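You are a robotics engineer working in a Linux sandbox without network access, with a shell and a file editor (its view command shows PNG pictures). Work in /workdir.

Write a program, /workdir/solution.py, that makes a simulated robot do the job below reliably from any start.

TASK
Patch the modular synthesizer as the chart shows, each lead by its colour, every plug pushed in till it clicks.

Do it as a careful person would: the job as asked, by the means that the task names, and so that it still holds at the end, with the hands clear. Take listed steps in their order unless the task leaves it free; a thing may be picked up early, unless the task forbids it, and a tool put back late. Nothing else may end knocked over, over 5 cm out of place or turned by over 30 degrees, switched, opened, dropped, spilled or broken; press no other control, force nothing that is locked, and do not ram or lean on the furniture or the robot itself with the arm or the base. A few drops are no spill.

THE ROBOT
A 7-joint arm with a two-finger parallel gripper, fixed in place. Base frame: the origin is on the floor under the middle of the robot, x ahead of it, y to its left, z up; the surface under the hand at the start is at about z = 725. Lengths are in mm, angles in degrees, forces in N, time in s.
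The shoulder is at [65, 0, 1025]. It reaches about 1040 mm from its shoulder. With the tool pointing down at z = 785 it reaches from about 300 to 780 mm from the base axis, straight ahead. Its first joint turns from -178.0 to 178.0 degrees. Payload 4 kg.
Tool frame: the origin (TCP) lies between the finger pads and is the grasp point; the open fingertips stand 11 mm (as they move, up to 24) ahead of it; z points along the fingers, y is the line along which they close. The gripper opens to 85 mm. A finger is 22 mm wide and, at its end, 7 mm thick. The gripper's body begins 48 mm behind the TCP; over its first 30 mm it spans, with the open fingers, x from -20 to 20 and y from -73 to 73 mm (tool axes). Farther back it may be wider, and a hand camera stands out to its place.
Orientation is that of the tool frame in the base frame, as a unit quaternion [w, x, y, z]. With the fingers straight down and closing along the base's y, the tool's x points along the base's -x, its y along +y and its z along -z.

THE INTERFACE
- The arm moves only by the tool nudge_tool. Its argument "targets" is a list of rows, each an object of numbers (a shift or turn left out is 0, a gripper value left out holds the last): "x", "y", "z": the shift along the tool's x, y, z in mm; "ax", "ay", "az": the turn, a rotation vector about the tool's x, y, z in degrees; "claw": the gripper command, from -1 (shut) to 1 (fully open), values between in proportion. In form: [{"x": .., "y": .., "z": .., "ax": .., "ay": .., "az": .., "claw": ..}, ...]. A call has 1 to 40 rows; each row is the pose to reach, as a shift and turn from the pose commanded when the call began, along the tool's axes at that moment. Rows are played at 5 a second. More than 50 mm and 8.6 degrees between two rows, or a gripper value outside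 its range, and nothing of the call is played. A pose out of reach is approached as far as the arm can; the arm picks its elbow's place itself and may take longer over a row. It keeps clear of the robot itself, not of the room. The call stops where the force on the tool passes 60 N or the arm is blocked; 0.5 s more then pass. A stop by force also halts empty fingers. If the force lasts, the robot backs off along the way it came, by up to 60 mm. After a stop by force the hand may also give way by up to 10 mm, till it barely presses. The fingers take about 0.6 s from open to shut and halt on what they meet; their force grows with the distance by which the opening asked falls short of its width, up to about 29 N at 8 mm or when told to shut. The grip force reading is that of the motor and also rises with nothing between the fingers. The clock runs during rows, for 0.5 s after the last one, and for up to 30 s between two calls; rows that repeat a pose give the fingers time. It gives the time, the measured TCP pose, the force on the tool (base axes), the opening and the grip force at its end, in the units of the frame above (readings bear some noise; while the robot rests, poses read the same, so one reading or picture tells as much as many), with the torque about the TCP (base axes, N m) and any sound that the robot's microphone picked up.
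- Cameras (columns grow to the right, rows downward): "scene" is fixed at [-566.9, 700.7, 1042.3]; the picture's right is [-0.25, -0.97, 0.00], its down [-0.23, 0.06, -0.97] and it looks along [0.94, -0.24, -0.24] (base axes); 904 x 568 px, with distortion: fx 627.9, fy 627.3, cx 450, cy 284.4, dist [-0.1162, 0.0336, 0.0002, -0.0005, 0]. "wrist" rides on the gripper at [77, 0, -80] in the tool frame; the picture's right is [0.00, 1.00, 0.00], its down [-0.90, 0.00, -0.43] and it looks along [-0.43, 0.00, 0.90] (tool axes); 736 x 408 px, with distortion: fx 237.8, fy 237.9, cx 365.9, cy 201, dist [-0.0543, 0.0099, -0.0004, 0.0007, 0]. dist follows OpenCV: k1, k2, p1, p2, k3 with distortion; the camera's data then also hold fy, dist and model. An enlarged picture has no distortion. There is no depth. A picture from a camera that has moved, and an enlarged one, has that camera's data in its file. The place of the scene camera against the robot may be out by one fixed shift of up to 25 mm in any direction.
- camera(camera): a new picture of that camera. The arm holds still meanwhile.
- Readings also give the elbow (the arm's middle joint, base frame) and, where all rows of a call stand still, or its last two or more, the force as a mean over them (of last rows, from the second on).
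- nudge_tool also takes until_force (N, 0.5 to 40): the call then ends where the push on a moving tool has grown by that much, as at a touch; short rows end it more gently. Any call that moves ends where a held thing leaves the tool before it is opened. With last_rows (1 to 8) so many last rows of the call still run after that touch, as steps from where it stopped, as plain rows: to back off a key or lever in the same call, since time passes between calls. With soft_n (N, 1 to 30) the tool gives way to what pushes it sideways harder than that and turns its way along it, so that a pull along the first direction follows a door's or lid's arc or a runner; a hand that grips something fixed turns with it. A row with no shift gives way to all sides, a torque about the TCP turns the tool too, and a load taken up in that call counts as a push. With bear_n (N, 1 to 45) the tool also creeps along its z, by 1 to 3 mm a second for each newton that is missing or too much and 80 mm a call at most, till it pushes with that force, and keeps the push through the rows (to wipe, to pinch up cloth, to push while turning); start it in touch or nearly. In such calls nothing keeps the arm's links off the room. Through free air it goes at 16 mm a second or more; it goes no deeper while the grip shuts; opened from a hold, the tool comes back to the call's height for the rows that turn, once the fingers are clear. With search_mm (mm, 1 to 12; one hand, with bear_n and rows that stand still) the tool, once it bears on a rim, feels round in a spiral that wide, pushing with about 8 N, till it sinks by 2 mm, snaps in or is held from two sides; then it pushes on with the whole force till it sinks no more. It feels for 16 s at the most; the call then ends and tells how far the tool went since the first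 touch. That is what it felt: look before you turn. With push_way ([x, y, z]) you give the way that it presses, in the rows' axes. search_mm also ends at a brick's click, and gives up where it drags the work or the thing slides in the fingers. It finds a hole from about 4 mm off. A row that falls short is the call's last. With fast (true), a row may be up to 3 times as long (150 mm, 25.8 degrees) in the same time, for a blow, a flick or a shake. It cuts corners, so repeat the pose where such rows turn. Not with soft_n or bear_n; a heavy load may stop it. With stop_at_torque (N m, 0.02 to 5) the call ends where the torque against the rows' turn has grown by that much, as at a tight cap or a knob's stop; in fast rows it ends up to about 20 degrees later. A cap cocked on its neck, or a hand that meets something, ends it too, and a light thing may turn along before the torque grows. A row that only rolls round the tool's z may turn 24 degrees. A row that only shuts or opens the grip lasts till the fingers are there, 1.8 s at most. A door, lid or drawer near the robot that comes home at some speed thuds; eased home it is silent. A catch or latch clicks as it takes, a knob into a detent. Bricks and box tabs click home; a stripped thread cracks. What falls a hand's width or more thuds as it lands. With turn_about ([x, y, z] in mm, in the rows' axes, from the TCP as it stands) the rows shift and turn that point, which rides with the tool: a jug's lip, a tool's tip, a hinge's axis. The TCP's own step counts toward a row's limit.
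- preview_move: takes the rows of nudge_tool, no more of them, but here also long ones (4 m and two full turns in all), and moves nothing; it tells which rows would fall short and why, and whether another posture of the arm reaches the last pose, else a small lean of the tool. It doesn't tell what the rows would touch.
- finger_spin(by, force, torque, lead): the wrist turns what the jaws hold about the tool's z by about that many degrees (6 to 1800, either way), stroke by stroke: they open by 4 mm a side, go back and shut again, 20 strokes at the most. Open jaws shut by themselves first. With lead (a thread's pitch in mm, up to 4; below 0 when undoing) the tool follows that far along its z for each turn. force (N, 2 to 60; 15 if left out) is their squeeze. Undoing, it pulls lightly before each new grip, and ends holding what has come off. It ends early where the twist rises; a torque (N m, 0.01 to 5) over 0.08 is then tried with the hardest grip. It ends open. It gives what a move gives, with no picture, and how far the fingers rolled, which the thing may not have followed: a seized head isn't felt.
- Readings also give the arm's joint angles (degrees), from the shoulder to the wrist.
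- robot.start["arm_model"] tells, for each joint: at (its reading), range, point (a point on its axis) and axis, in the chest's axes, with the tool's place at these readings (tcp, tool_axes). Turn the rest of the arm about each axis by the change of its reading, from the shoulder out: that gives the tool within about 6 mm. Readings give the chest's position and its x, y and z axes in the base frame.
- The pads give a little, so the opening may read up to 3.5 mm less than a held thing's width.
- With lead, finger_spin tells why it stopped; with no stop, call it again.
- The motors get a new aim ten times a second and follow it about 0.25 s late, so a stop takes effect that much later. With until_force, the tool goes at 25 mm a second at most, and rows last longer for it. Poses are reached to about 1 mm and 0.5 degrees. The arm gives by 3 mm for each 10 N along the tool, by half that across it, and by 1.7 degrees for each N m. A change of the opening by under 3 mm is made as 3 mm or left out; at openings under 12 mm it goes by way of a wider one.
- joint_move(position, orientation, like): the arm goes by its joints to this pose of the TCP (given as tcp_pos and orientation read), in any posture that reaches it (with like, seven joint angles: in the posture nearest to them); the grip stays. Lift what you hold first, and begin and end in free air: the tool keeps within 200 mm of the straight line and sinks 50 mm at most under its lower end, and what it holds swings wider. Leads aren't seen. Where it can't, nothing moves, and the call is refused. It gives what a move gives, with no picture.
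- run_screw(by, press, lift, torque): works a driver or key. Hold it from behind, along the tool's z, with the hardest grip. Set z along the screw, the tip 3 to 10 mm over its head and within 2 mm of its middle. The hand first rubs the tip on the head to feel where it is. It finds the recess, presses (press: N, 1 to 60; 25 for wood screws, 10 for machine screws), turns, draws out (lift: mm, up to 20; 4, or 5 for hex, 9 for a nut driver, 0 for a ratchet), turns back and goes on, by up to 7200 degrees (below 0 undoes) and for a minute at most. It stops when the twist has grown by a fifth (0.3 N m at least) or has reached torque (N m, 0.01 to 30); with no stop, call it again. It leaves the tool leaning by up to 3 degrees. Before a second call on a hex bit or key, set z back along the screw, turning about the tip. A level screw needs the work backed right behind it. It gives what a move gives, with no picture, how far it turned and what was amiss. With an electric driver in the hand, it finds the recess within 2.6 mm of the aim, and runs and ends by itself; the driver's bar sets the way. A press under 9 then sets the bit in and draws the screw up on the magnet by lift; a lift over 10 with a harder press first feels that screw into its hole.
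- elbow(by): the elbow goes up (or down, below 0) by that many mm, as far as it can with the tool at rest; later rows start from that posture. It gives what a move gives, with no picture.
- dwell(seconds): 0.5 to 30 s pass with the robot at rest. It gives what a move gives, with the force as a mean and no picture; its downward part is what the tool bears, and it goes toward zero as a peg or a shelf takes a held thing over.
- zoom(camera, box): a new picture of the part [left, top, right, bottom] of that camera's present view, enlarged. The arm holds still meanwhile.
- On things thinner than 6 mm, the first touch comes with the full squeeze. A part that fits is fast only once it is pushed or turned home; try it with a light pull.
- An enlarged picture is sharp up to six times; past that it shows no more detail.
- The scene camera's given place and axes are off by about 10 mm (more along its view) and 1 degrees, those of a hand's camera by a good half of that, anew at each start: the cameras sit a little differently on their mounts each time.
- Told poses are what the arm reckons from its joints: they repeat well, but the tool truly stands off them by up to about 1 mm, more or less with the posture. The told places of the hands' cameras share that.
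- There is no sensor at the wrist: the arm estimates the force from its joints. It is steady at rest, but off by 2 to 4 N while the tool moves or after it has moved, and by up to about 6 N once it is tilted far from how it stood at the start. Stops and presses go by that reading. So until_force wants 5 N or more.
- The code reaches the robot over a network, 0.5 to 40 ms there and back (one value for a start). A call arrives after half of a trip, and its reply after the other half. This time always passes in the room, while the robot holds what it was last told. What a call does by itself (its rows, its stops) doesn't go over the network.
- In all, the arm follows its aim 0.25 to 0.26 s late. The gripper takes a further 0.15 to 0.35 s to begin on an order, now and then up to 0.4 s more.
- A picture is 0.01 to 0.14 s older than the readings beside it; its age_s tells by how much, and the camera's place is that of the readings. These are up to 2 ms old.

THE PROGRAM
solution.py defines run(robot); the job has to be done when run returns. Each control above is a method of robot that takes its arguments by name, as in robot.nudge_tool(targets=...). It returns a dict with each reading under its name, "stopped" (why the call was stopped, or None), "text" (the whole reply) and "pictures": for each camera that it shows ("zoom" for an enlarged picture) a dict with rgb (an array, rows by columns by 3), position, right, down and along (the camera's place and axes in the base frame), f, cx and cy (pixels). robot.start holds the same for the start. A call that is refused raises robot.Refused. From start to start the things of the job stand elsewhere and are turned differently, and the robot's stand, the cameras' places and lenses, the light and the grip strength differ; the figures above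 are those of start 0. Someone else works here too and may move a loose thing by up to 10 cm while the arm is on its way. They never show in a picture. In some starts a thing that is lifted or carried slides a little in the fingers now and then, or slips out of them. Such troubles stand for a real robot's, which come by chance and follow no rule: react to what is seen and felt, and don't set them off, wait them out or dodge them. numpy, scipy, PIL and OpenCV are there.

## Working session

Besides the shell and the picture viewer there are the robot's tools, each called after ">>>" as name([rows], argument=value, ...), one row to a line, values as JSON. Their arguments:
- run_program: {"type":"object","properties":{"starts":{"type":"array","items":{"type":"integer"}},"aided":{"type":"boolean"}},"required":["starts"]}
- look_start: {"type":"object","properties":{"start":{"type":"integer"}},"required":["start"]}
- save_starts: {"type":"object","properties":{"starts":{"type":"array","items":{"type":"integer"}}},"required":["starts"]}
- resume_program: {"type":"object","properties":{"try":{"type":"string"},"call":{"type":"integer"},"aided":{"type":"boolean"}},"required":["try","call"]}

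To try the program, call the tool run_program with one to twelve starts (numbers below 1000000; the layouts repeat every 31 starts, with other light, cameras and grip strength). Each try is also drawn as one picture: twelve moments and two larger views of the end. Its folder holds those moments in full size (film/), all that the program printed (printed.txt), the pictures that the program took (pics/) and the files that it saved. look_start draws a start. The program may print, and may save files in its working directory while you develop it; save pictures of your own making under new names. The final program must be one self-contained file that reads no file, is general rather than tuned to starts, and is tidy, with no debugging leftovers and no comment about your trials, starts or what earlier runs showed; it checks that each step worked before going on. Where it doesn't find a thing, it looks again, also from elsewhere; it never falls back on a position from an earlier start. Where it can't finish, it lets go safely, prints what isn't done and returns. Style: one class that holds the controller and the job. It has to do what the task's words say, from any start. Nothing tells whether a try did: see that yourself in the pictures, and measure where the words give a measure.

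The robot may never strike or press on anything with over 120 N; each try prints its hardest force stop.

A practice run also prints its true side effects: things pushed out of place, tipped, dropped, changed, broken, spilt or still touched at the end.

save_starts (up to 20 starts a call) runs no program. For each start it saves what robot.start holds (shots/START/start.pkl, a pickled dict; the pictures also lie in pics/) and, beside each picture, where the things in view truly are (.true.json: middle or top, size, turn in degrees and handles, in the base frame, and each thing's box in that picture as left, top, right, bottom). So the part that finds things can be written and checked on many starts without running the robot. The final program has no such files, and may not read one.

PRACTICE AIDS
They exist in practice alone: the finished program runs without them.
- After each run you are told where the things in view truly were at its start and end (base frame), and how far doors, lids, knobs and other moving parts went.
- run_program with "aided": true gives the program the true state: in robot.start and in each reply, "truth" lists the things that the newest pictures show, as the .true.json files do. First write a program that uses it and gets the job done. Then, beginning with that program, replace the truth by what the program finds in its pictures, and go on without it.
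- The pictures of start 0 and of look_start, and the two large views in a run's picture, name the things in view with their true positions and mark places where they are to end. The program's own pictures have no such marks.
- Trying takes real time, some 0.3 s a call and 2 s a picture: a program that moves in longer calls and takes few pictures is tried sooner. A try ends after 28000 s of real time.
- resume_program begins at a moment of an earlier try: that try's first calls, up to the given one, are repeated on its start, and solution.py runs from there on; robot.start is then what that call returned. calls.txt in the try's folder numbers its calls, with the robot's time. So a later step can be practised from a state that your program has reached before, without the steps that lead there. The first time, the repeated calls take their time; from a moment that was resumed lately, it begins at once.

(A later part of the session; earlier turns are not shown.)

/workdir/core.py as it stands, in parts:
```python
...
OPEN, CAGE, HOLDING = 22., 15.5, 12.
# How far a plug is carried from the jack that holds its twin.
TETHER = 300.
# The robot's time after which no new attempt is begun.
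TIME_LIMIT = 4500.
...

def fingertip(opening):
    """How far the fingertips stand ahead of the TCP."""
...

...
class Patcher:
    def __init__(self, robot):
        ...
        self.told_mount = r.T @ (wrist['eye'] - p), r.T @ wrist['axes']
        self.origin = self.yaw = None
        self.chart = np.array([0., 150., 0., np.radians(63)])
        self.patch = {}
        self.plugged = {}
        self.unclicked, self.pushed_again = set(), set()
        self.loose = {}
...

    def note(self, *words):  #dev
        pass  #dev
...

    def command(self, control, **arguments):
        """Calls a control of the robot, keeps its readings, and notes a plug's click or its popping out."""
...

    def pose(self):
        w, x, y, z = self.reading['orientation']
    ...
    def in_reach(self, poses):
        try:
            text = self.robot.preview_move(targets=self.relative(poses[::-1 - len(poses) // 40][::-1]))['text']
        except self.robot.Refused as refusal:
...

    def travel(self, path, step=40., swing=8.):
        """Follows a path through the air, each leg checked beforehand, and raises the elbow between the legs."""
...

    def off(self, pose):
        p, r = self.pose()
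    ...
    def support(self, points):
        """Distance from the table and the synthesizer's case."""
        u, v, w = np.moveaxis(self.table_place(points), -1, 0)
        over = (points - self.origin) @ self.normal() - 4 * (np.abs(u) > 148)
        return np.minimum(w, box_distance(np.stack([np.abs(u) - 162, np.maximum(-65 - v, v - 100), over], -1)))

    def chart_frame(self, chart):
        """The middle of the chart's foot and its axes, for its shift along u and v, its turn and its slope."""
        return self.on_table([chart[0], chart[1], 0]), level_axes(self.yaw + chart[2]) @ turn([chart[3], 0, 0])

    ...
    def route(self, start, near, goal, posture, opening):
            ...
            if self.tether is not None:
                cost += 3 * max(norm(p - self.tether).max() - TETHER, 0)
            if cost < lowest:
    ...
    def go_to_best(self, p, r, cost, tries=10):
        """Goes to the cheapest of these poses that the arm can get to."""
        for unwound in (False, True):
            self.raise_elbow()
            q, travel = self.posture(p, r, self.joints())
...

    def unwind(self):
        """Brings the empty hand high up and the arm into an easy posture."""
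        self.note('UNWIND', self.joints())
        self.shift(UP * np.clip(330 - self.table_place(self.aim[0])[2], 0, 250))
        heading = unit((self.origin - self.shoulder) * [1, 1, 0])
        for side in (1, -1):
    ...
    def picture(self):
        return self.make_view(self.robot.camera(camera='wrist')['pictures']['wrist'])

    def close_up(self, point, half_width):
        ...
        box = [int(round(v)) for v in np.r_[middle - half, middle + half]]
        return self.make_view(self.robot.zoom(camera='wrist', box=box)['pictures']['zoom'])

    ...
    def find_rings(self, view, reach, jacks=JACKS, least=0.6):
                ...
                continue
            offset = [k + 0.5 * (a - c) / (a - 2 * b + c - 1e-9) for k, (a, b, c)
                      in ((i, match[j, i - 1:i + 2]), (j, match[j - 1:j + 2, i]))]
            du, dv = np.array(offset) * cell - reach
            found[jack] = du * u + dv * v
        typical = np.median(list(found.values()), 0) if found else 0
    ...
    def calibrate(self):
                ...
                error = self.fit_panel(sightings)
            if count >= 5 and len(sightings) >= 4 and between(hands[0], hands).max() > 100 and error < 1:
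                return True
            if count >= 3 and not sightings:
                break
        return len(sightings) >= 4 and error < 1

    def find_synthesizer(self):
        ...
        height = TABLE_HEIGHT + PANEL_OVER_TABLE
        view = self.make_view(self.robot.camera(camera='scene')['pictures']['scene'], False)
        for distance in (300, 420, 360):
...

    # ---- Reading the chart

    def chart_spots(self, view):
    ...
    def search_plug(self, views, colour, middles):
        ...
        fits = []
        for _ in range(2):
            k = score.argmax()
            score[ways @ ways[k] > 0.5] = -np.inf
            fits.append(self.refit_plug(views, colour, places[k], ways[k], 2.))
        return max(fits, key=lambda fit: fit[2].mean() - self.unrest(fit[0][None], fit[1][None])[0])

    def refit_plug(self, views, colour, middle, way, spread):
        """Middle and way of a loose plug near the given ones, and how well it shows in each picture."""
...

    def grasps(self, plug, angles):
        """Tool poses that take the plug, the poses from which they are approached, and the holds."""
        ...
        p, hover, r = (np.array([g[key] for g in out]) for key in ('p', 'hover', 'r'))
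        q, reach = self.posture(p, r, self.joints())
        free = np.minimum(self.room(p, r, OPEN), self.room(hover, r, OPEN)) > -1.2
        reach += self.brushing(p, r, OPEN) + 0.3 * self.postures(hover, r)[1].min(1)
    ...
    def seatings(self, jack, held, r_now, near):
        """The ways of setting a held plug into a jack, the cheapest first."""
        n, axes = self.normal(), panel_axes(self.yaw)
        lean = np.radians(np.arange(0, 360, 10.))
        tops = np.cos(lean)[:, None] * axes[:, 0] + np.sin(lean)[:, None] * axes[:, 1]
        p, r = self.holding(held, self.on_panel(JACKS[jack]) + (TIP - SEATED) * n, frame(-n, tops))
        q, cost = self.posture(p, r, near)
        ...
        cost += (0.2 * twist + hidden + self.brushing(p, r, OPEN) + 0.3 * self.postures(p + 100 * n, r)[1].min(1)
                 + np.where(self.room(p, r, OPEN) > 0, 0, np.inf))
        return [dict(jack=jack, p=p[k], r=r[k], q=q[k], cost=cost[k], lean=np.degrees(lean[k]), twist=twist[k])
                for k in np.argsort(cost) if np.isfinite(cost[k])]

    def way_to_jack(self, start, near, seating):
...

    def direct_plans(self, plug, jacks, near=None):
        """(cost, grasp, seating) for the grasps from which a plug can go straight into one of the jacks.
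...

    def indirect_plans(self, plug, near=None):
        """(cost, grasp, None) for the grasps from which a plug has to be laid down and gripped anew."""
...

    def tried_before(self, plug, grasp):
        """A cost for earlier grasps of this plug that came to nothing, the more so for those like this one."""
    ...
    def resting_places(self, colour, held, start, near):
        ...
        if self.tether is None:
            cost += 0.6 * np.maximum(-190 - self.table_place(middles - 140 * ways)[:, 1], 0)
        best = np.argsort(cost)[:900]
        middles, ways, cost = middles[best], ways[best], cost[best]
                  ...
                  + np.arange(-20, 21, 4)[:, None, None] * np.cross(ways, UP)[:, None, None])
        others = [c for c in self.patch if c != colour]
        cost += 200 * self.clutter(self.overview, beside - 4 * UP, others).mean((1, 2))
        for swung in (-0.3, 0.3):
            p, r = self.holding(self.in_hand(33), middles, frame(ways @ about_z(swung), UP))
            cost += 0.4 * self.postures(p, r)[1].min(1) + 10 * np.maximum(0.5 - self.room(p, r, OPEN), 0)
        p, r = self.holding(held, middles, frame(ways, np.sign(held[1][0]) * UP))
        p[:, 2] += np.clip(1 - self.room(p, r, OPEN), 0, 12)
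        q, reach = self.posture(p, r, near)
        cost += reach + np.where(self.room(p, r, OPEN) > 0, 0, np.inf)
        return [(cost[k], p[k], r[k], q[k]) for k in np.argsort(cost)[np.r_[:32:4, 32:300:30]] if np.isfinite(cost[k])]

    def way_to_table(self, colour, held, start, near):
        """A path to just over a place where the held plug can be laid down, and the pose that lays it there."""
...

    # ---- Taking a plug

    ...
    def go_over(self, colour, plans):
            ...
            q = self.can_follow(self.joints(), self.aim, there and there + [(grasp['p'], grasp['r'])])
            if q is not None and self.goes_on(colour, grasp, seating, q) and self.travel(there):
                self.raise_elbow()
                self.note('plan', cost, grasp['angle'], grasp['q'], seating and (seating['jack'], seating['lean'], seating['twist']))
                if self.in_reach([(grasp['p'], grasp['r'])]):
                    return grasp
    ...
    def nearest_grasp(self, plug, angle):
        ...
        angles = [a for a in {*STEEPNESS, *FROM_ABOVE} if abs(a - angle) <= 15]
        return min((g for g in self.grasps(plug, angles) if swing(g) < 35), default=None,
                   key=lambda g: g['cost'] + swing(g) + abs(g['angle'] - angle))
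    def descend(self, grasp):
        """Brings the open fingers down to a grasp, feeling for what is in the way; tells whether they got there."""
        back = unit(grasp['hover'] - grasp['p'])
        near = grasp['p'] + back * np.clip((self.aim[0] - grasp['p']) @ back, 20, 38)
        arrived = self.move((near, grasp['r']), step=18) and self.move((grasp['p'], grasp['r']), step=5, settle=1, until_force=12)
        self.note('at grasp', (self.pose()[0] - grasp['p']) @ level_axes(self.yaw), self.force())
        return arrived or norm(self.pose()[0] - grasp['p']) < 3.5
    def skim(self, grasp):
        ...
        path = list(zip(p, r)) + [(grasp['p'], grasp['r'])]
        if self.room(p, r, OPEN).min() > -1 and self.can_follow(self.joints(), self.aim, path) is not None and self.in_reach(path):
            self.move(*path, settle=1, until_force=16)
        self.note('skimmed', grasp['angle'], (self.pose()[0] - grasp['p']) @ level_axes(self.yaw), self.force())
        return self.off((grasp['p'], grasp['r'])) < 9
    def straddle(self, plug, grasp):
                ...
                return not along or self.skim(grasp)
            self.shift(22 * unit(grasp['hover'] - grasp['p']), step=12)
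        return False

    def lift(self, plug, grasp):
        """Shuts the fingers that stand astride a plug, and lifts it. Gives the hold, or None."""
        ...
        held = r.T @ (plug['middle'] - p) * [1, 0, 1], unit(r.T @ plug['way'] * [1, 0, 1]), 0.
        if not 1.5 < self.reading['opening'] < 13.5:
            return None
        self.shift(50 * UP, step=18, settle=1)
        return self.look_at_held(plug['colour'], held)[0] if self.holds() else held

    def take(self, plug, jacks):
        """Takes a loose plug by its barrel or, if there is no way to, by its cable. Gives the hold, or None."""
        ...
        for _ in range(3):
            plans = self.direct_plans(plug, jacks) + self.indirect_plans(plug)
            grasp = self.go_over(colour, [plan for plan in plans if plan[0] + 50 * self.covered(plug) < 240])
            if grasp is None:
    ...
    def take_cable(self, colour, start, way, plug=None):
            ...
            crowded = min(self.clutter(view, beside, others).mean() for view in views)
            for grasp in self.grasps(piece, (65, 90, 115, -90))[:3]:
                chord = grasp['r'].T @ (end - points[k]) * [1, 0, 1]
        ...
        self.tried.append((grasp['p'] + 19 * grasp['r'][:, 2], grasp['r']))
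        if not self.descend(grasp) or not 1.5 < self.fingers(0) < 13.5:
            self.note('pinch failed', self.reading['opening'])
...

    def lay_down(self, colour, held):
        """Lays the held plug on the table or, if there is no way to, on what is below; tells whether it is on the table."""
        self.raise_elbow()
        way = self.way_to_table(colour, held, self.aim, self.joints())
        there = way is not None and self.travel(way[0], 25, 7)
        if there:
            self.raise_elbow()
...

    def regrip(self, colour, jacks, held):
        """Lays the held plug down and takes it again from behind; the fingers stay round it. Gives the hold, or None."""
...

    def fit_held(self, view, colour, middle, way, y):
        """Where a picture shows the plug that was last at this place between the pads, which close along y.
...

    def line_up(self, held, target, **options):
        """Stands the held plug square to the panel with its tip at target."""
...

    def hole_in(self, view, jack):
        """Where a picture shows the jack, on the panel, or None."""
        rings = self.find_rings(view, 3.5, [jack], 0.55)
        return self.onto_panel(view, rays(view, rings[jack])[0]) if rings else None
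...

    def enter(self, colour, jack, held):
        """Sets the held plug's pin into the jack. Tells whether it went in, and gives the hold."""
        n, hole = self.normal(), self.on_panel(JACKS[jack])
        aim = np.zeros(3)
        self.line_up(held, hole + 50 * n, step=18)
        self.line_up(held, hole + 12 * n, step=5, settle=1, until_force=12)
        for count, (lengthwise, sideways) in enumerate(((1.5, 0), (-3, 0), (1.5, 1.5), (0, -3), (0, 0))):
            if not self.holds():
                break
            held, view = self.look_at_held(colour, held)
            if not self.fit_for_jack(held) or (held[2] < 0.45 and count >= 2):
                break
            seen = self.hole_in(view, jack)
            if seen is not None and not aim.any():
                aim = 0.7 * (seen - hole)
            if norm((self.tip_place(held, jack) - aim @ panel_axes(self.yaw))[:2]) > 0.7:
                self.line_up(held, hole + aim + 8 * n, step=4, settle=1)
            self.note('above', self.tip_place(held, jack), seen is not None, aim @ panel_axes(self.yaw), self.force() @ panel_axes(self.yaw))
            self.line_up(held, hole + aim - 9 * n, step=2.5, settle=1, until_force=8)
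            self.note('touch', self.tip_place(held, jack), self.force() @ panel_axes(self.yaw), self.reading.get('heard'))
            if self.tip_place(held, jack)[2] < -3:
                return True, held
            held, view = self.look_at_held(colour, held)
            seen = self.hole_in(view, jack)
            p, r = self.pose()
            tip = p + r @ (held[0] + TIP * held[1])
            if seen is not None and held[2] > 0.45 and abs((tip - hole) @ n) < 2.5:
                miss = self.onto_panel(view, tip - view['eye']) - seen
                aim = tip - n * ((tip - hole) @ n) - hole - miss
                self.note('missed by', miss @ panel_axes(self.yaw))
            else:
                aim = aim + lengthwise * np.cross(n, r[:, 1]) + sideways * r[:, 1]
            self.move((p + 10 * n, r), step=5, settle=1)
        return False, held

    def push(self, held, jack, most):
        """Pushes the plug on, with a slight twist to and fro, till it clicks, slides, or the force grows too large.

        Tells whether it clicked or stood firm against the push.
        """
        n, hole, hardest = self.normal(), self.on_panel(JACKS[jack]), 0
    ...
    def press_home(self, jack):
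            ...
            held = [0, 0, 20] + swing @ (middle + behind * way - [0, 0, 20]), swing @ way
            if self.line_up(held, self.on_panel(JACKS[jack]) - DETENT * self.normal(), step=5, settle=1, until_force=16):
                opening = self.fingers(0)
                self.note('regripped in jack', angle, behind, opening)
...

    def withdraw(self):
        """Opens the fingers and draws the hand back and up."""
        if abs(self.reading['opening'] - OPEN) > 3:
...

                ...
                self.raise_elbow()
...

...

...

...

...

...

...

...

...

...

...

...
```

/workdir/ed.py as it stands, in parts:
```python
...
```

```bash
cd /workdir; cp core.py core_v4.py; tail -qn1 runs/016_start*/printed.txt; cat > ed2.py <<'EOF'
exec(open('/workdir/ed.py').read())
rep('''# How far a plug is carried from the jack that holds its twin.
TETHER = 300.
''','''# How far a plug is carried from the jack that holds its twin, and how high no plugged cable can hang on the hand.
TETHER, CLEAR_HEIGHT = 300., 265.
''')
rep('''        self.origin = self.yaw = None
''','''        self.origin = self.yaw = self.face = None
''')
between('''        self.unclicked, self.pushed_again''','''    def note(''','''        self.unclicked, self.pushed_again = set(), []
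        self.loose = {}
        self.overview = self.tether = None
        self.tried, self.misses = [], 0
        self.trail, self.snags, self.slack = [], 0, TETHER
        self.clicked = self.popped = self.shaken = self.among_cables = False

''')
between('''    def command(self''','''    def pose(self)''','''    def ask(self, control, **arguments):
        """Calls a control of the robot, and notes a plug's click or its popping out."""
        reply = getattr(self.robot, control)(**arguments)
        heard = str(reply.get('heard'))
        if heard != 'None': self.note('HEARD', heard)
        self.clicked |= 'snap' in heard or 'click' in heard
        self.popped |= 'pop' in heard
        return reply

    def command(self, control, **arguments):
        """Calls a control that moves the robot, and keeps its readings."""
        self.reading = self.ask(control, **arguments)
        if self.reading['stopped']:
            self.aim = self.pose()

''')
rep("self.robot.preview_move(targets=","self.ask('preview_move', targets=")
rep("self.robot.camera(camera='wrist')","self.ask('camera', camera='wrist')")
rep("self.robot.camera(camera='scene')","self.ask('camera', camera='scene')")
rep("self.robot.zoom(camera='wrist', box=box)","self.ask('zoom', camera='wrist', box=box)")
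between('''    def travel(self''','''    def off(self''','''    def glide(self, *poses, step=40.):
        """Goes through the poses: among plugged cables slowly, and not past a place where the hand is held back twice."""
        if not (self.among_cables and self.plugged):
            through = self.move(*poses, step=step, settle=1)
            self.shaken |= not through
            return through
        rows, k, stops = [self.aim] + self.rows(self.aim, poses, 10, 7.5), 0, []
        while not self.move(*rows[k + 1:], settle=1, until_force=8):
            stop = self.pose()
            snagged = len(stops) > 4 or any(self.off(before) < 18 for before in stops)
            stops.append(stop)
            k = max(k + int(np.argmin([self.off(row) for row in rows[k:]])) - 2, 0)
            self.note('HELD BACK', snagged, self.table_place(stop[0]), k, len(rows), self.reading['opening'], str(self.reading['stopped'])[:60])
            self.move(rows[k], step=10, settle=1, until_force=14)
            if snagged:
                self.show('snag', self.picture())
                self.show('scene', None)
                self.trail += rows[:k + 1]
                self.snags, self.shaken = self.snags + 1, True
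                if self.tether is not None and norm(stop[0] - self.tether) > norm(rows[k][0] - self.tether) + 5:
                    self.slack = min(self.slack, norm(rows[k][0] - self.tether))
                return False
        self.trail += rows
        return True

    def retrace(self):
        """Goes back the way that the hand came among the cables."""
        back, self.snags = self.trail[::-1], 0
        if back and (self.travel(back) or self.glide(back[-1])):
            self.trail = []

    def travel(self, path, step=40., swing=8., **options):
        """Follows a path, each leg checked beforehand, and raises the elbow between the legs."""
        rows = self.rows(self.aim, path, step, swing)
        while rows:
            self.raise_elbow()
            rehearsal = self.snags < 3 and self.rehearse(self.joints(), rows)
            if not rehearsal:
                self.note('   rehearsal failed', len(rows), self.snags)
                return False
            count = rehearsal[1] if rehearsal[1] < len(rows) - 2 else len(rows)
            leg, rows = rows[:count], rows[count:]
            if not (self.in_reach(leg) and (self.move(*leg, settle=1, **options) if options else self.glide(*leg))):
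                return False
        self.aim = self.pose()
        return True

    def shift(self, by):
        return self.glide((self.aim[0] + by, self.aim[1]), step=18)

''')
# support
between('''        u, v, w = np.moveaxis(self.table_place(points), -1, 0)
        over = (points''','''    def chart_frame''','''        u, v, w = np.moveaxis(self.table_place(points), -1, 0)
        over = (points - self.origin) @ self.normal()
        case = box_distance(np.stack([np.abs(u) - 162, np.maximum(-59 - v, v - 100), over], -1))
        cheeks = box_distance(np.stack([np.abs(np.abs(u) - 155) - 7, np.maximum(-65 - v, v - 100), over - 4], -1))
        return np.minimum.reduce([w, case, cheeks])

''')
rep("max(norm(p - self.tether).max() - TETHER, 0)","max(norm(p - self.tether).max() - self.slack, 0)")
rep('''        """Goes to the cheapest of these poses that the arm can get to."""
''','''        """Goes to the cheapest of these poses that the arm can get to."""
        self.withdraw()
''')
rep('''        self.shift(UP * np.clip(330 - self.table_place(self.aim[0])[2], 0, 250))
''','''        self.shift(UP * np.clip(330 - self.table_place(self.aim[0])[2], 0, 250))
''')
rep('''    def unwind(self):''','''    def ways_out(self):
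        """Lists of paths up to over the cables: backward, to each of four sides, and backward after a roll either way."""
        p, r = self.aim
        top = max(self.on_table([0, 0, CLEAR_HEIGHT])[2], p[2] + 10)
        x, y, inward = unit(np.array([r[:, 0], r[:, 1], self.shoulder - p]) * [1, 1, 0])
        backward = 0.2 * UP - r[:, 2], UP - r[:, 2], UP, UP + inward, UP + 3 * inward

        def path(way, roll=0.):
            way, rolled = unit(way + UP * max(0.2 - way[2], 0)), r @ about_z(np.radians(roll))
            bend = p + way * min(220, (top - p[2]) / way[2])
            return [(p, rolled)] * bool(roll) + [(bend, rolled)] + [(np.r_[bend[:2], top], rolled)] * int(top > bend[2] + 1)

        return ([[path(way) for way in backward]] + [[path(side + 0.55 * UP)] for side in (y, -y, -x, x)]
                + [[path(way, roll) for way in backward] for roll in (80, -80)])

    def withdraw(self):
        """Opens the fingers and draws the hand up from among the cables; if one of them holds it, by another way."""
        if not self.among_cables:
            return
        if abs(self.reading['opening'] - OPEN) > 3:
            self.fingers(OPEN)
        self.shift(30 * unit(0.3 * UP - self.aim[1][:, 2]))
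        for paths in self.ways_out():
            for path in paths:
                self.trail, self.snags = [], 0
                p, r = (np.array(part) for part in zip(self.aim, *self.rows(self.aim, path)))
                room = self.room(p, r, OPEN)
                if room.min() > min(room[0] - 1, 5) and self.travel(path):
                    self.among_cables = False
                    return
                snagged = self.snags
                self.retrace()
                if snagged:
                    break
        self.note('NO WAY OUT')
        self.among_cables, self.shaken = False, True
        p, r = self.aim
        self.move((p + UP * max(CLEAR_HEIGHT - self.table_place(p)[2], 0), r), step=10, until_force=25)

    def unwind(self):''')
between('''    def withdraw(self):
        """Opens the fingers and draws the hand back and up."""''','''    def go_over_jack''','')
# seatings
rep('''                 + np.where(self.room(p, r, OPEN) > 0, 0, np.inf))
        return [dict(jack=jack''','''                 + np.where(self.room(p, r, OPEN) > 0, 0, np.inf))
        if self.tether is not None:
            cost += 70 * np.clip(tops @ unit(self.tether - self.on_panel(JACKS[jack] + 35 * UP)) + 0.1, 0, 1)
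        return [dict(jack=jack''')
rep('''        """The ways of setting a held plug into a jack, the cheapest first."""
''','''        """The ways of setting a held plug into a jack, the cheapest first.

        The hand had better lean away from the jack at the lead's other end, or the cable comes to lie across it.
        """
''')
between('''    def direct_plans(self''','''    def indirect_plans''','''    def jack_cost(self, jack, jacks, point):
        """A cost for going from a point to this one of the jacks; the one in front had better come last."""
        return 0.1 * norm(self.on_panel(JACKS[jack]) - point) + 12 * any(other[1] < jack[1] for other in jacks)

    def direct_plans(self, plug, near, closing=None):
        """(cost, grasp, seating) for the grasps from which a plug can go straight into a jack.

        With closing, only those in which the fingers close about along that line.
        """
        grasps = [(g['cost'] + STEEPNESS[g['angle']] + self.tried_before(plug, g), g)
                  for g in self.grasps(plug, STEEPNESS, near) if closing is None or between(g['r'][:, 1], closing) < 35]
        plans, jacks = [], self.missing(plug['colour'])
        for cost, grasp in sorted(grasps, key=lambda pair: pair[0])[:5]:
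            for jack in jacks:
                plans += [(cost + self.jack_cost(jack, jacks, plug['middle']) + seating['cost'], grasp, seating)
                          for seating in self.seatings(jack, grasp['held'], grasp['r'], grasp['q'])[:7:3]]
        return sorted(plans, key=lambda plan: plan[0])[:12]

''')
between('''    def indirect_plans''','''    def tried_before''','''    def indirect_plans(self, plug, near, closing=None):
        """(cost, grasp, None) for the grasps from which a plug has to be laid down and gripped anew."""
        plans = [(120 + g['cost'] + 0.2 * abs(abs(g['angle']) - 75) + 30 * (g['angle'] < 0) + self.tried_before(plug, g), g, None)
                 for g in self.grasps(plug, FROM_ABOVE, near) if closing is None or between(g['r'][:, 1], closing) < 35]
        return sorted(plans, key=lambda plan: plan[0])[:8]

''')
rep("def grasps(self, plug, angles):","def grasps(self, plug, angles, near):")
rep("q, reach = self.posture(p, r, self.joints())\n        free","q, reach = self.posture(p, r, near)\n        free")
rep("self.grasps(plug, angles) if swing","self.grasps(plug, angles, self.joints()) if swing")
rep("self.grasps(piece, (65, 90, 115, -90))","self.grasps(piece, (65, 90, 115, -90), self.joints())")
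# resting places
rep('''            cost += 0.6 * np.maximum(-190 - self.table_place(middles - 140 * ways)[:, 1], 0)
''','''            cost += 1.5 * (np.maximum(-110 - v, 0) + np.maximum(-160 - self.table_place(middles - 180 * ways)[:, 1], 0))
''')
rep('''        others = [c for c in self.patch if c != colour]
        cost += 200 * self.clutter(self.overview, beside - 4 * UP, others).mean((1, 2))
''','''        cost += 200 * self.clutter(self.overview, beside - 4 * UP, self.patch).mean((1, 2))
''')
rep('''            cost += 0.4 * self.postures(p, r)[1].min(1) + 10 * np.maximum(0.5 - self.room(p, r, OPEN), 0)
''','''            q, cramped = self.postures(p, r)
            cost += (0.4 * np.where(q[..., 5] * near[5] > 0, cramped, cramped + 150).min(1)
                     + 10 * np.maximum(0.5 - self.room(p, r, OPEN), 0))
''')
between('''    def way_to_table(self''','''    # ---- Taking a plug''','''    def as_laid(self, colour, held, pose):
        """The plug as it lies on the table between the fingers."""
        p, r = pose
        middle, way = p + r @ held[0], unit(np.cross(r[:, 1], UP))
        return dict(colour=colour, middle=middle + UP * (6 - self.table_place(middle)[2]), way=way * np.sign(way @ r @ held[1]))

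    def regrips(self, plug, plans, start, near):
        """Yields the grasps of those plans that the arm can carry out, starting with the fingers astride the plug."""
        for _, grasp, seating in plans:
            q = self.can_follow(near, start, [(grasp['p'], grasp['r'])])
            if q is not None and self.goes_on(plug['colour'], grasp, seating, q):
                yield grasp

    def way_to_table(self, colour, held, start, near, onward=False):
        """A path to just over a place where the held plug can be laid down, and the pose that lays it there.

        With onward, places from which the fingers can go straight on to plug it in come first.
        """
        first = None
        for cost, p, r, q in self.resting_places(colour, held, start, near):
            path = self.route(start, near, (p + 35 * UP - 25 * r @ held[1], r), q, HOLDING)
            q = self.can_follow(near, start, path and path + [(p, r)])
            if q is None:
                continue
            plug, first = self.as_laid(colour, held, (p, r)), first or (path, (p, r))
            if not onward or any(self.regrips(plug, self.direct_plans(plug, q, r[:, 1])[:6:2], (p, r), q)):
                self.note('   to table', cost, self.table_place(p), r @ held[1] @ level_axes(self.yaw), onward)
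                return path, (p, r)
        self.note('   no onward place', first is not None)
        return first

''')
rep('''and self.travel(there):
                self.raise_elbow()
''','''and self.travel(there):
                self.among_cables = True
                self.raise_elbow()
''')
rep('''        back = unit(grasp['hover'] - grasp['p'])
        near =''','''        back, self.aim = unit(grasp['hover'] - grasp['p']), self.pose()
        near =''')
rep('''        arrived = self.move((near, grasp['r']), step=18) and self.move((grasp['p'], grasp['r']), step=5, settle=1, until_force=12)
''','''        arrived = (self.glide((near, grasp['r']), step=18)
                   and self.move((grasp['p'], grasp['r']), step=5, settle=1, until_force=12))
''')
rep('''        if self.room(p, r, OPEN).min() > -1 and self.can_follow(self.joints(), self.aim, path) is not None and self.in_reach(path):
            self.move(*path, settle=1, until_force=16)
''','''        if self.room(p, r, OPEN).min() > -1:
            self.travel(path, until_force=16)
''')
rep("self.shift(22 * unit(grasp['hover'] - grasp['p']), step=12)","self.shift(22 * unit(grasp['hover'] - grasp['p']))")
rep('''        if not 1.5 < self.reading['opening'] < 13.5:
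            return None
        self.shift(50 * UP, step=18, settle=1)
        return self.look''','''        if not self.raise_grip():
            return None
        return self.look''')
rep('''    def lift(self, plug, grasp):''','''    def raise_grip(self):
        """Lifts what the shut fingers hold; tells whether that is a plug or a cable, and came along."""
        lifted = 1.5 < self.reading['opening'] < 13.5 and self.shift(50 * UP)
        self.trail = []
        return lifted

    def lift(self, plug, grasp):''')
rep("def take(self, plug, jacks):","def take(self, plug):")
rep("plans = self.direct_plans(plug, jacks) + self.indirect_plans(plug)\n","plans = self.direct_plans(plug, self.joints()) + self.indirect_plans(plug, self.joints())\n")
between('''        if not self.descend(grasp) or not 1.5''','''    def lay_down''','''        if not self.descend(grasp):
            return None
        self.fingers(0)
        self.note('pinched', self.reading['opening'])
        return grasp['held'] if self.raise_grip() else None

''')
rep('''    def lay_down(self, colour, held):''','''    def lay_down(self, colour, held, onward=False):''')
rep('''        way = self.way_to_table(colour, held, self.aim, self.joints())
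        there = way is not None and self.travel(way[0], 25, 7)
''','''        for _ in range(2):
            way = self.way_to_table(colour, held, self.aim, self.joints(), onward)
            there = way is not None and self.travel(way[0], 25, 7)
            if there or not self.trail:
                break
            self.retrace()
''')
between('''    def regrip(self, colour''','''    def fit_held''','''    def regrip(self, colour, held):
        """Lays the held plug down and takes it again from behind; the fingers stay round it. Gives the hold, or None."""
        by_barrel = self.holds()
        if not self.lay_down(colour, held, by_barrel and held[1][0] > 0):
            return None
        self.fingers(CAGE if by_barrel else OPEN)
        (p, r), q = self.pose(), self.joints()
        plug = self.as_laid(colour, held, (p, r)) if by_barrel else self.examine(colour, p + r @ held[0], 45.)
        self.note('REGRIP', plug and (plug.get('match'), self.table_place(plug['middle']), plug['way'] @ level_axes(self.yaw)))
        if not plug:
            return None
        plans = self.direct_plans(plug, q, r[:, 1]) + ([] if by_barrel else self.indirect_plans(plug, q, r[:, 1]))
        for grasp in self.regrips(plug, plans, self.aim, q):
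            if self.in_reach([(grasp['p'], grasp['r'])]):
                self.tried.append((plug['middle'], grasp['r']))
                return self.lift(plug, grasp) if self.skim(grasp) else None
        return None

''')
between('''    def line_up(self''','''    def hole_in''','''    def lined_up(self, held, target):
        """The pose that stands the held plug square to the panel with its tip at target."""
        n = self.normal()
        return self.holding(held, target + TIP * n, frame(-n, np.cross(self.aim[1][:, 1], -n)))

''')
rep("self.find_rings(view, 3.5, [jack], 0.55)","self.find_rings(view, 5, [jack], 0.55)")
between('''    def enter(self''','''    def push(self''','''    def enter(self, colour, jack, held):
        """Sets the held plug's pin into the jack and pushes. Tells whether it is in, and gives the hold."""
        n, hole = self.normal(), self.on_panel(JACKS[jack])
        aim = np.zeros(3)
        if not self.glide(self.lined_up(held, hole + 50 * n), step=18):
            return False, held
        self.move(self.lined_up(held, hole + 12 * n), step=5, settle=1, until_force=12)
        for count, (lengthwise, sideways) in enumerate(((1.5, 0), (-3, 0), (1.5, 1.5), (0, -3), (0, 0))):
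            if not self.holds():
                break
            held, view = self.look_at_held(colour, held)
            if not self.fit_for_jack(held) or (held[2] < 0.45 and count >= 2):
                break
            seen, self.aim = self.hole_in(view, jack), self.pose()
            if seen is not None and not aim.any():
                aim = (seen - hole) * max(0.7, 1 - 0.6 / norm(seen - hole))
            place = self.tip_place(held, jack) - aim @ panel_axes(self.yaw)
            if norm(place[:2]) > 0.7 or place[2] > 16:
                self.move(self.lined_up(held, hole + aim + 8 * n), step=4, settle=1, until_force=12)
            self.note('above', self.tip_place(held, jack), seen is not None, aim @ panel_axes(self.yaw), self.force() @ panel_axes(self.yaw))
            if self.tip_place(held, jack)[2] > 16:
                break
            self.move(self.lined_up(held, hole + aim - 9 * n), step=2.5, settle=1, until_force=8)
            self.note('touch', self.tip_place(held, jack), self.force() @ panel_axes(self.yaw), self.reading.get('heard'))
            firm = self.tip_place(held, jack)[2] < -3 and self.push(held, jack, 20)
            if self.clicked:
                return True, held
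            held, view = self.look_at_held(colour, held)
            height = self.tip_place(held, jack)[2]
            self.note('stands', firm, height)
            if firm and height < -5.5:
                return True, held
            seen = self.hole_in(view, jack)
            p, r = self.pose()
            tip = p + r @ (held[0] + TIP * held[1])
            if seen is not None and held[2] > 0.45 and abs(height) < 5.5:
                miss = self.onto_panel(view, tip - view['eye']) - seen
                aim = tip - height * n - hole - miss
                self.note('missed by', miss @ panel_axes(self.yaw))
            else:
                aim = aim + lengthwise * np.cross(n, r[:, 1]) + sideways * r[:, 1]
            self.move((p + (10 - min(height, 0)) * n, r), step=5, settle=1)
        return False, held

''')
rep('''            if self.line_up(held, self.on_panel(JACKS[jack]) - DETENT * self.normal(), step=5, settle=1, until_force=16):
''','''            if self.move(self.lined_up(held, self.on_panel(JACKS[jack] - DETENT * UP)), step=5, settle=1, until_force=16):
''')
rep("(s['cost'] + 0.1 * norm(self.on_panel(JACKS[jack]) - self.aim[0])\n","(s['cost'] + self.jack_cost(jack, jacks, self.aim[0])\n")
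rep('''and self.travel(onward, 25, 7):
                self.raise_elbow()
''','''and self.travel(onward, 25, 7):
                self.among_cables = True
                self.raise_elbow()
''')
rep("def insert(self, colour, jacks, held):","def insert(self, colour, held):")
rep("self.go_over_jack(jacks, held, missed)","self.go_over_jack(self.missing(colour), held, missed)")
rep("if entered and self.push(held, jack, 20):","if entered:")
rep('''            self.misses += 1
            self.shift(70 * self.normal(), step=18, settle=1)
''','''            self.misses, self.shaken = self.misses + 1, True
            self.shift(np.clip(80 - self.tip_place(held, jack)[2], 5, 80) * self.normal())
''')
between('''    def pick_up(self''','''    def seat_match''','''    def pick_up(self, colour):
        """Finds a loose plug of the colour and takes it. Gives the hold, or None."""
        doubtful = []
        for plugs in self.find_plugs(colour):
            costs = [min([plan[0] for plan in self.direct_plans(plug, self.joints())] + [170]) + 100 * self.covered(plug)
                     for plug in plugs]
            self.note('costs', costs, [self.covered(plug) for plug in plugs])
            for k in np.argsort(costs):
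                if plugs[k]['flat'] or self.confirm(plugs[k]):
                    return self.take(plugs[k])
                if all(norm(plugs[k]['middle'] - middle) > 25 for middle, _ in self.tried):
                    doubtful.append(plugs[k])
        if doubtful:
            return self.take(max(doubtful, key=lambda plug: plug['match']))
        return None if self.tether is None else self.take_cable(colour, self.tether, self.normal())

    def plug_in(self, colour):
        """Makes one attempt to put a loose plug of the colour into a jack that the chart gives it."""
        twin = [jack for jack in self.patch[colour] if jack in self.plugged]
        self.tether, self.slack = self.on_panel(JACKS[twin[0]] + 35 * UP) if twin else None, TETHER
        self.note('=====', colour, self.missing(colour), self.reading['t'])
        held = self.pick_up(colour)
        for regrips in range(4):
            held = held and self.insert(colour, held)
            if held is None or self.reading['opening'] < 1.5:
                break
            if regrips == 3 or self.misses >= 2:
                self.lay_down(colour, held)
                break
            held = self.regrip(colour, held)
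        self.tether, self.misses = None, 0
        self.withdraw()
        self.show('scene', None)

''')
rep("self.plugged[jack], self.tried, self.misses = colour, [], 0","self.plugged[jack], self.tried = colour, []")
rep('''    def seat_match(self, view, jack):
        """How well a picture shows the jack's plug as fully in, and as stopped at the catch."""
        colour, n = self.plugged[jack], self.normal()
''','''    def seat_match(self, view, jack, colour):
        """How well a picture shows a plug in the jack as fully in, and as stopped at the catch."""
        n = self.normal()
''')
between('''    def inspect(self''','''    def missing(self''','''    def inspect(self):
        """Looks at the panel from several sides; notes which plugs are in, and which of them aren't fully in."""
        wanted = {jack: colour for colour, jacks in self.patch.items() for jack in jacks}
        matches, popped, self.popped = {jack: [] for jack in wanted}, self.popped, False
        self.follow_panel()
        for towards in ((0, .1, 1), (-.8, -.3, 1), (0, -1.3, 1), (.8, -.3, 1)):
            self.look_at(self.origin, 270, lambda t, r: 2 * between(t, level_axes(self.yaw) @ towards), tilts=(0, 18, 34, 48))
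            view = self.close_up(self.origin + 10 * UP, 185)
            self.show('inspect', view)
            for jack, colour in wanted.items():
                matches[jack].append(self.seat_match(view, jack, colour))
        for jack in matches: self.note('seat', jack, wanted[jack], np.array(matches[jack]).T, jack in self.plugged)
        for jack, match in matches.items():
            seated, caught = np.sort(match, 0)[-2:].mean(0)
            suspect = popped or jack in self.unclicked
            if jack not in self.plugged:
                if max(seated, caught) > 0.38:
                    self.plugged[jack] = wanted[jack]
                    self.unclicked |= {jack} if caught > seated else set()
            elif max(seated, caught) < (0.19 if suspect else 0.12):
                del self.plugged[jack]
                self.unclicked.discard(jack)
            elif caught > max(seated + (0 if suspect else 0.12), 0.19):
                self.unclicked.add(jack)
            elif jack in self.pushed_again:
                self.unclicked.discard(jack)

    def push_again(self, jack):
        """Goes back to a plug that stands in its jack short of the click, and presses it home."""
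        colour, held, self.clicked = self.plugged.pop(jack), self.in_hand(25), False
        self.note('REPAIR', colour, jack)
        self.pushed_again.append(jack)
        stands = True
        if self.go_over_jack([jack], held) and self.glide(self.lined_up(held, self.on_panel(JACKS[jack] + 50 * UP)), step=18):
            stands = self.press_home(jack)
        if stands:
            self.plugged[jack] = colour
        if self.clicked or not stands:
            self.unclicked.discard(jack)
        self.withdraw()

''')
between('''    def in_time(self''','''    def turn_of''','')
between('''    def patch_all(self''','''    def run(self)''','''    def patch_all(self):
        """Plugs in what is missing and checks the panel, till a check finds nothing amiss or the time is up."""
        attempts, last, checked = dict.fromkeys(sorted(self.patch, key=self.turn_of), 0), None, False
        while self.reading['t'] < TIME_LIMIT:
            waiting = [colour for colour in attempts if self.missing(colour)]
            doubtful = [jack for jack in sorted(self.unclicked) if self.pushed_again.count(jack) < 3]
            if self.popped or not (waiting or checked):
                self.inspect()
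                checked = True
            elif self.shaken:
                self.follow_panel()
            elif waiting:
                colour = min(waiting, key=lambda c: (attempts[c] // 8, len(self.missing(c))))
                self.tried = self.tried if colour == last else []
                self.plug_in(colour)
                attempts[colour], last, checked = attempts[colour] + 1, colour, False
            elif doubtful:
                self.push_again(doubtful[0])
                checked = False
            else:
                break

''')
rep('''            self.patch_all()
''','''            self.patch_all()
            self.look_at(self.origin, 430, tilts=(0, 18))
''')
rep('''    # ---- Reading the chart
''','''    def relief(self, view):
        """The fine light and dark of a picture at the panel's scale; 0 on the fingers and on coloured things."""
        scale, rgb = view['f'] / norm(self.origin - view['eye']), self.balanced(view['rgb'])
        grey = np.log(rgb.mean(2) + 0.05)
        detail = cv2.GaussianBlur(grey, (0, 0), 0.7 * scale) - cv2.GaussianBlur(grey, (0, 0), 4 * scale)
        plain = np.uint8(np.ptp(rgb, axis=2) < 0.3 * rgb.max(2) + 0.04) * self.hand_mask(view)
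        return np.clip(detail, -0.25, 0.25) * cv2.erode(plain, disc(int(3 * scale) | 1))

    def flat_panel(self, image, view, swing=0., margin=0):
        """An image as it lies on the panel, turned by swing, and round it: a pixel to the mm."""
        u, v, _ = panel_axes(self.yaw + swing).T
        return sample(image, view, sheet(self.origin, u, v, np.arange(-164. - margin, 165 + margin),
                                         np.arange(-62. - margin, 99 + margin)))

    def learn_face(self, views):
        """Keeps how the panel's face looks, so that it can be found again when plugs hide its jacks."""
        flats = np.array([self.flat_panel(self.relief(view), view) for view in views])
        self.face = (flats.sum(0) / np.maximum((flats != 0).sum(0), 1)).astype(np.float32)

    def match_face(self, view):
        """Moves the panel's place to where a picture shows its face; gives how well it fits there."""
        image, best = self.relief(view), (0,)
        for margin, swings in ((100, np.arange(-30, 31, 2.)), (16, np.arange(-3, 3.1, 0.5)), (4, np.arange(-.6, .7, 0.2))):
            fits = []
            for swing in np.radians(swings):
                match = cv2.matchTemplate(self.flat_panel(image, view, swing, margin), self.face, cv2.TM_CCORR)
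                fits.append((match[1:-1, 1:-1].max() / np.sum(self.face ** 2), swing, match))
            best, swing, match = max(fits, key=lambda fit: fit[0])
            j, i = np.add(np.unravel_index(match[1:-1, 1:-1].argmax(), np.subtract(match.shape, 2)), 1)
            self.yaw += swing
            seen = self.on_panel([summit(match[j], i) - margin, summit(match[:, i], j) - margin, 0]) - view['eye']
            self.origin = view['eye'] + seen * (self.origin - view['eye'])[2] / seen[2]
        return best

    def follow_panel(self):
        """Looks whether the synthesizer has shifted, and if so places it anew."""
        self.shaken, origin, yaw = False, self.origin, self.yaw
        foot = self.chart_frame(self.chart)[0]
        self.look_at(origin, 330, lambda t, r: between(t, self.normal()), above=20.)
        view = self.close_up(origin + 15 * level_axes(yaw)[:, 1], 290)
        match = self.match_face(view)
        self.note('FOLLOW', match, (self.origin - origin) @ level_axes(yaw), np.degrees(self.yaw - yaw))
        self.show('follow', view)
        if match < 0.15 or norm(self.origin - origin) + 130 * abs(self.yaw - yaw) < 1.5:
            self.origin, self.yaw = origin, yaw
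        self.chart = np.r_[self.table_place(foot)[:2], self.chart[2] + yaw - self.yaw, self.chart[3]]

    # ---- Reading the chart
''')
rep('''            if count >= 5 and len(sightings) >= 4 and between(hands[0], hands).max() > 100 and error < 1:
                return True
            if count >= 3 and not sightings:
                break
        return len(sightings) >= 4 and error < 1
''','''            enough = count >= 5 and len(sightings) >= 4 and between(hands[0], hands).max() > 100 and error < 1
            if enough or (count >= 3 and not sightings):
                break
        if len(sightings) < 4 or error >= 1:
            return False
        self.learn_face([self.corrected(view, self.mount_error) for view, _ in sightings])
        return True
''')
rep('''            offset = [k + 0.5 * (a - c) / (a - 2 * b + c - 1e-9) for k, (a, b, c)
                      in ((i, match[j, i - 1:i + 2]), (j, match[j - 1:j + 2, i]))]
            du, dv = np.array(offset) * cell - reach
''','''            du, dv = np.array([summit(match[j], i), summit(match[:, i], j)]) * cell - reach
''')
rep('''def fingertip(opening):''','''def summit(values, k):
    """Where the values, which are highest at index k, have their top."""
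    a, b, c = values[k - 1:k + 2]
    return k + np.clip(0.5 * (a - c) / (a - 2 * b + c - 1e-9), -1, 1)


def fingertip(opening):''')
save()
EOF
python ed2.py && python -c "import core" && grep -n "line_up\|in_time\|jacks)" core.py | head -20; python -m pyflakes core.py 2>/dev/null | head
```

```text
t 1524 real 2696 cpu 153 calls 1260
t 1663 real 3130 cpu 151 calls 1261
t 1594 real 2925 cpu 213 calls 1349
t 1150 real 2170 cpu 122 calls 937
t 1262 real 2490 cpu 132 calls 1033
t 1546 real 2790 cpu 239 calls 1448
t 1120 real 2154 cpu 109 calls 881
t 1525 real 3152 cpu 179 calls 1256
t 1233 real 2451 cpu 124 calls 1010
t 833 real 1635 cpu 75 calls 696
t 1546 real 2936 cpu 182 calls 1366
t 1583 real 3910 cpu 367 calls 1511
915:        return leads if leads and all(len(jacks) == 2 for jacks in leads.values()) else None
1408:        return 0.1 * norm(self.on_panel(JACKS[jack]) - point) + 12 * any(other[1] < jack[1] for other in jacks)
```

```bash
cd /workdir; ls runs/016_start4/pics | head -30; cat > t13.py <<'EOF'
from t12 import *
def poseview(c,run,f):
    n=int(f.split('/')[-1].split('_')[0])
    j=json.load(open(f[:-4]+'.json'))
    best=None
    for m,k,kw,o in TR:
        if 'tcp_pos' in o and k!='preview_move':
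            c.reading=o; p,r=c.pose(); d=norm(p+r@c.told_mount[0]-np.array(j['position']))
            if best is None or d<best[0]: best=d,o
    c.reading=best[1]; c.opening=22
    return load(c,f)
rng=np.random.default_rng(0)
ims=[]
for run in sys.argv[1:]:
    TR=trace(run); c=at(run,40)
    fs=sorted(glob.glob(f'runs/{run}/pics/*zoom.png'))[:5]
    c.learn_face([poseview(c,run,f) for f in fs]); ims.append(np.uint8(np.clip(128+c.face[::-1]*500,0,255)))
    o,y=c.origin.copy(),c.yaw
    for f in sorted(glob.glob(f'runs/{run}/d/*inspect.pkl'))[-4:]:
        v=pickle.load(open(f,'rb'))['view']; out=[]
        for k in range(4):
            c.origin=o+np.r_[rng.uniform(-1,1,2)*(0,10,40,70)[k],0]; c.yaw=y+np.radians(rng.uniform(-1,1)*(0,3,10,20)[k])
            m=c.match_face(v); out.append((round(float(m),2),((c.origin-o)@level_axes(y))[:2].round(1).tolist(),round(np.degrees(c.yaw-y),1)))
        print(run,f[-16:],out)
    c.origin,c.yaw=o,y
    ims.append(np.uint8(np.clip(128+c.flat_panel(c.relief(v),v)[::-1]*500,0,255)))
cv2.imwrite('m.jpg',cv2.resize(np.vstack([np.hstack(ims[i:i+2]) for i in range(0,len(ims),2)]),None,fx=1.5,fy=1.5))
EOF
python t13.py 016_start4 016_start5 016_start14 016_start21 016_start2 | sed 's/np.float64//g'
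```

```text
000_scene.json
000_scene.png
000_wrist.json
000_wrist.png
002_scene.json
002_scene.png
006_wrist.json
006_wrist.png
009_zoom.json
009_zoom.png
013_zoom.json
013_zoom.png
016_zoom.json
016_zoom.png
022_zoom.json
022_zoom.png
025_zoom.json
025_zoom.png
029_zoom.json
029_zoom.png
032_zoom.json
032_zoom.png
036_wrist.json
036_wrist.png
039_wrist.json
039_wrist.png
043_wrist.json
043_wrist.png
044_zoom.json
044_zoom.png
016_start4 0997_inspect.pkl [(0.43, [0.7, 0.5], (-0.2)), (0.43, [0.8, 0.5], (-0.0)), (0.36, [51.1, 0.5], (-0.1)), (0.34, [51.0, 0.4], (-0.2))]
016_start4 1000_inspect.pkl [(0.52, [-0.0, -0.4], (0.0)), (0.52, [0.0, -0.4], (0.0)), (0.52, [0.0, -0.4], (0.1)), (0.52, [-0.1, -0.4], (-0.1))]
016_start4 1003_inspect.pkl [(0.46, [-0.7, -0.3], (0.0)), (0.38, [-50.9, -0.2], (-0.1)), (0.47, [-0.7, -0.2], (-0.1)), (0.39, [-50.9, -0.2], (-0.1))]
016_start4 1008_inspect.pkl [(0.59, [-0.6, -0.7], (0.0)), (0.59, [-0.6, -0.7], (-0.1)), (0.59, [-0.6, -0.7], (0.0)), (0.59, [-0.6, -0.7], (-0.1))]
016_start5 0681_inspect.pkl [(0.45, [-0.1, 0.7], (0.0)), (0.45, [-0.1, 0.7], (-0.1)), (0.44, [-0.1, 0.7], (0.0)), (0.26, [100.3, 0.7], (0.1))]
016_start5 0684_inspect.pkl [(0.53, [0.1, 0.2], (0.0)), (0.53, [0.1, 0.2], (0.0)), (0.53, [0.1, 0.2], (0.0)), (0.4, [50.3, 0.1], (0.1))]
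016_start5 0687_inspect.pkl [(0.47, [0.6, -0.4], (0.0)), (0.47, [0.6, -0.4], (-0.0)), (0.39, [-49.4, -0.3], (-0.0)), (0.47, [0.5, -0.4], (-0.1))]
016_start5 0691_inspect.pkl [(0.57, [-0.3, -0.7], (0.0)), (0.57, [-0.3, -0.7], (0.1)), (0.42, [49.7, -0.6], (0.3)), (0.54, [-0.3, -0.7], (0.1))]
016_start14 0924_inspect.pkl [(0.5, [-0.4, -0.1], (0.0)), (0.51, [-0.4, -0.1], (-0.1)), (0.37, [49.4, -0.3], (-0.2)), (0.5, [-0.4, -0.2], (-0.1))]
016_start14 0927_inspect.pkl [(0.53, [0.2, 0.0], (0.0)), (0.53, [0.3, 0.1], (0.1)), (0.53, [0.3, 0.1], (0.1)), (0.52, [0.2, 0.0], (-0.0))]
016_start14 0930_inspect.pkl [(0.48, [0.3, 0.3], (0.0)), (0.48, [0.2, 0.3], (-0.0)), (0.49, [0.3, 0.3], (-0.0)), (0.48, [0.3, 0.3], (-0.0))]
016_start14 0934_inspect.pkl [(0.57, [-0.2, -0.7], (0.0)), (0.57, [-0.2, -0.7], (0.1)), (0.56, [-0.2, -0.7], (0.1)), (0.43, [-50.0, -0.7], (0.0))]
016_start21 0867_inspect.pkl [(0.47, [0.1, -0.1], (0.0)), (0.47, [0.1, -0.1], (-0.0)), (0.34, [50.0, -0.2], (-0.1)), (0.46, [0.1, -0.1], (-0.1))]
016_start21 0870_inspect.pkl [(0.53, [-0.1, 0.2], (0.0)), (0.53, [-0.1, 0.2], (0.1)), (0.53, [-0.1, 0.2], (0.0)), (0.35, [49.9, 0.1], (0.0))]
016_start21 0873_inspect.pkl [(0.46, [-0.1, 0.3], (0.0)), (0.46, [-0.1, 0.3], (0.1)), (0.38, [-50.2, 0.3], (0.1)), (0.37, [-50.2, 0.4], (-0.1))]
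016_start21 0877_inspect.pkl [(0.55, [-0.1, -0.7], (0.0)), (0.55, [-0.1, -0.7], (0.0)), (0.55, [-0.1, -0.7], (0.0)), (0.55, [-0.1, -0.7], (0.0))]
016_start2 1435_inspect.pkl [(0.06, [48.7, 30.9], (0.3)), (0.06, [48.2, 30.9], (0.6)), (0.06, [48.6, 31.0], (0.6)), (0.04, [14.5, -106.5], (1.9))]
016_start2 1438_inspect.pkl [(0.02, [-76.7, -29.5], (0.5)), (0.01, [-76.7, -29.5], (0.5)), (0.02, [-93.4, -83.5], (-26.3)), (0.01, [-41.6, -18.4], (2.6))]
016_start2 1441_inspect.pkl [(0.06, [-66.1, 27.5], (0.8)), (0.05, [-66.3, 27.4], (1.0)), (0.06, [-65.6, 28.1], (0.3)), (0.06, [-66.1, 27.7], (0.7))]
016_start2 1445_inspect.pkl [(0.1, [62.0, -16.0], (0.8)), (0.1, [74.8, -15.7], (0.9)), (0.1, [10.8, -16.9], (1.1)), (0.1, [74.7, -15.7], (0.8))]
```

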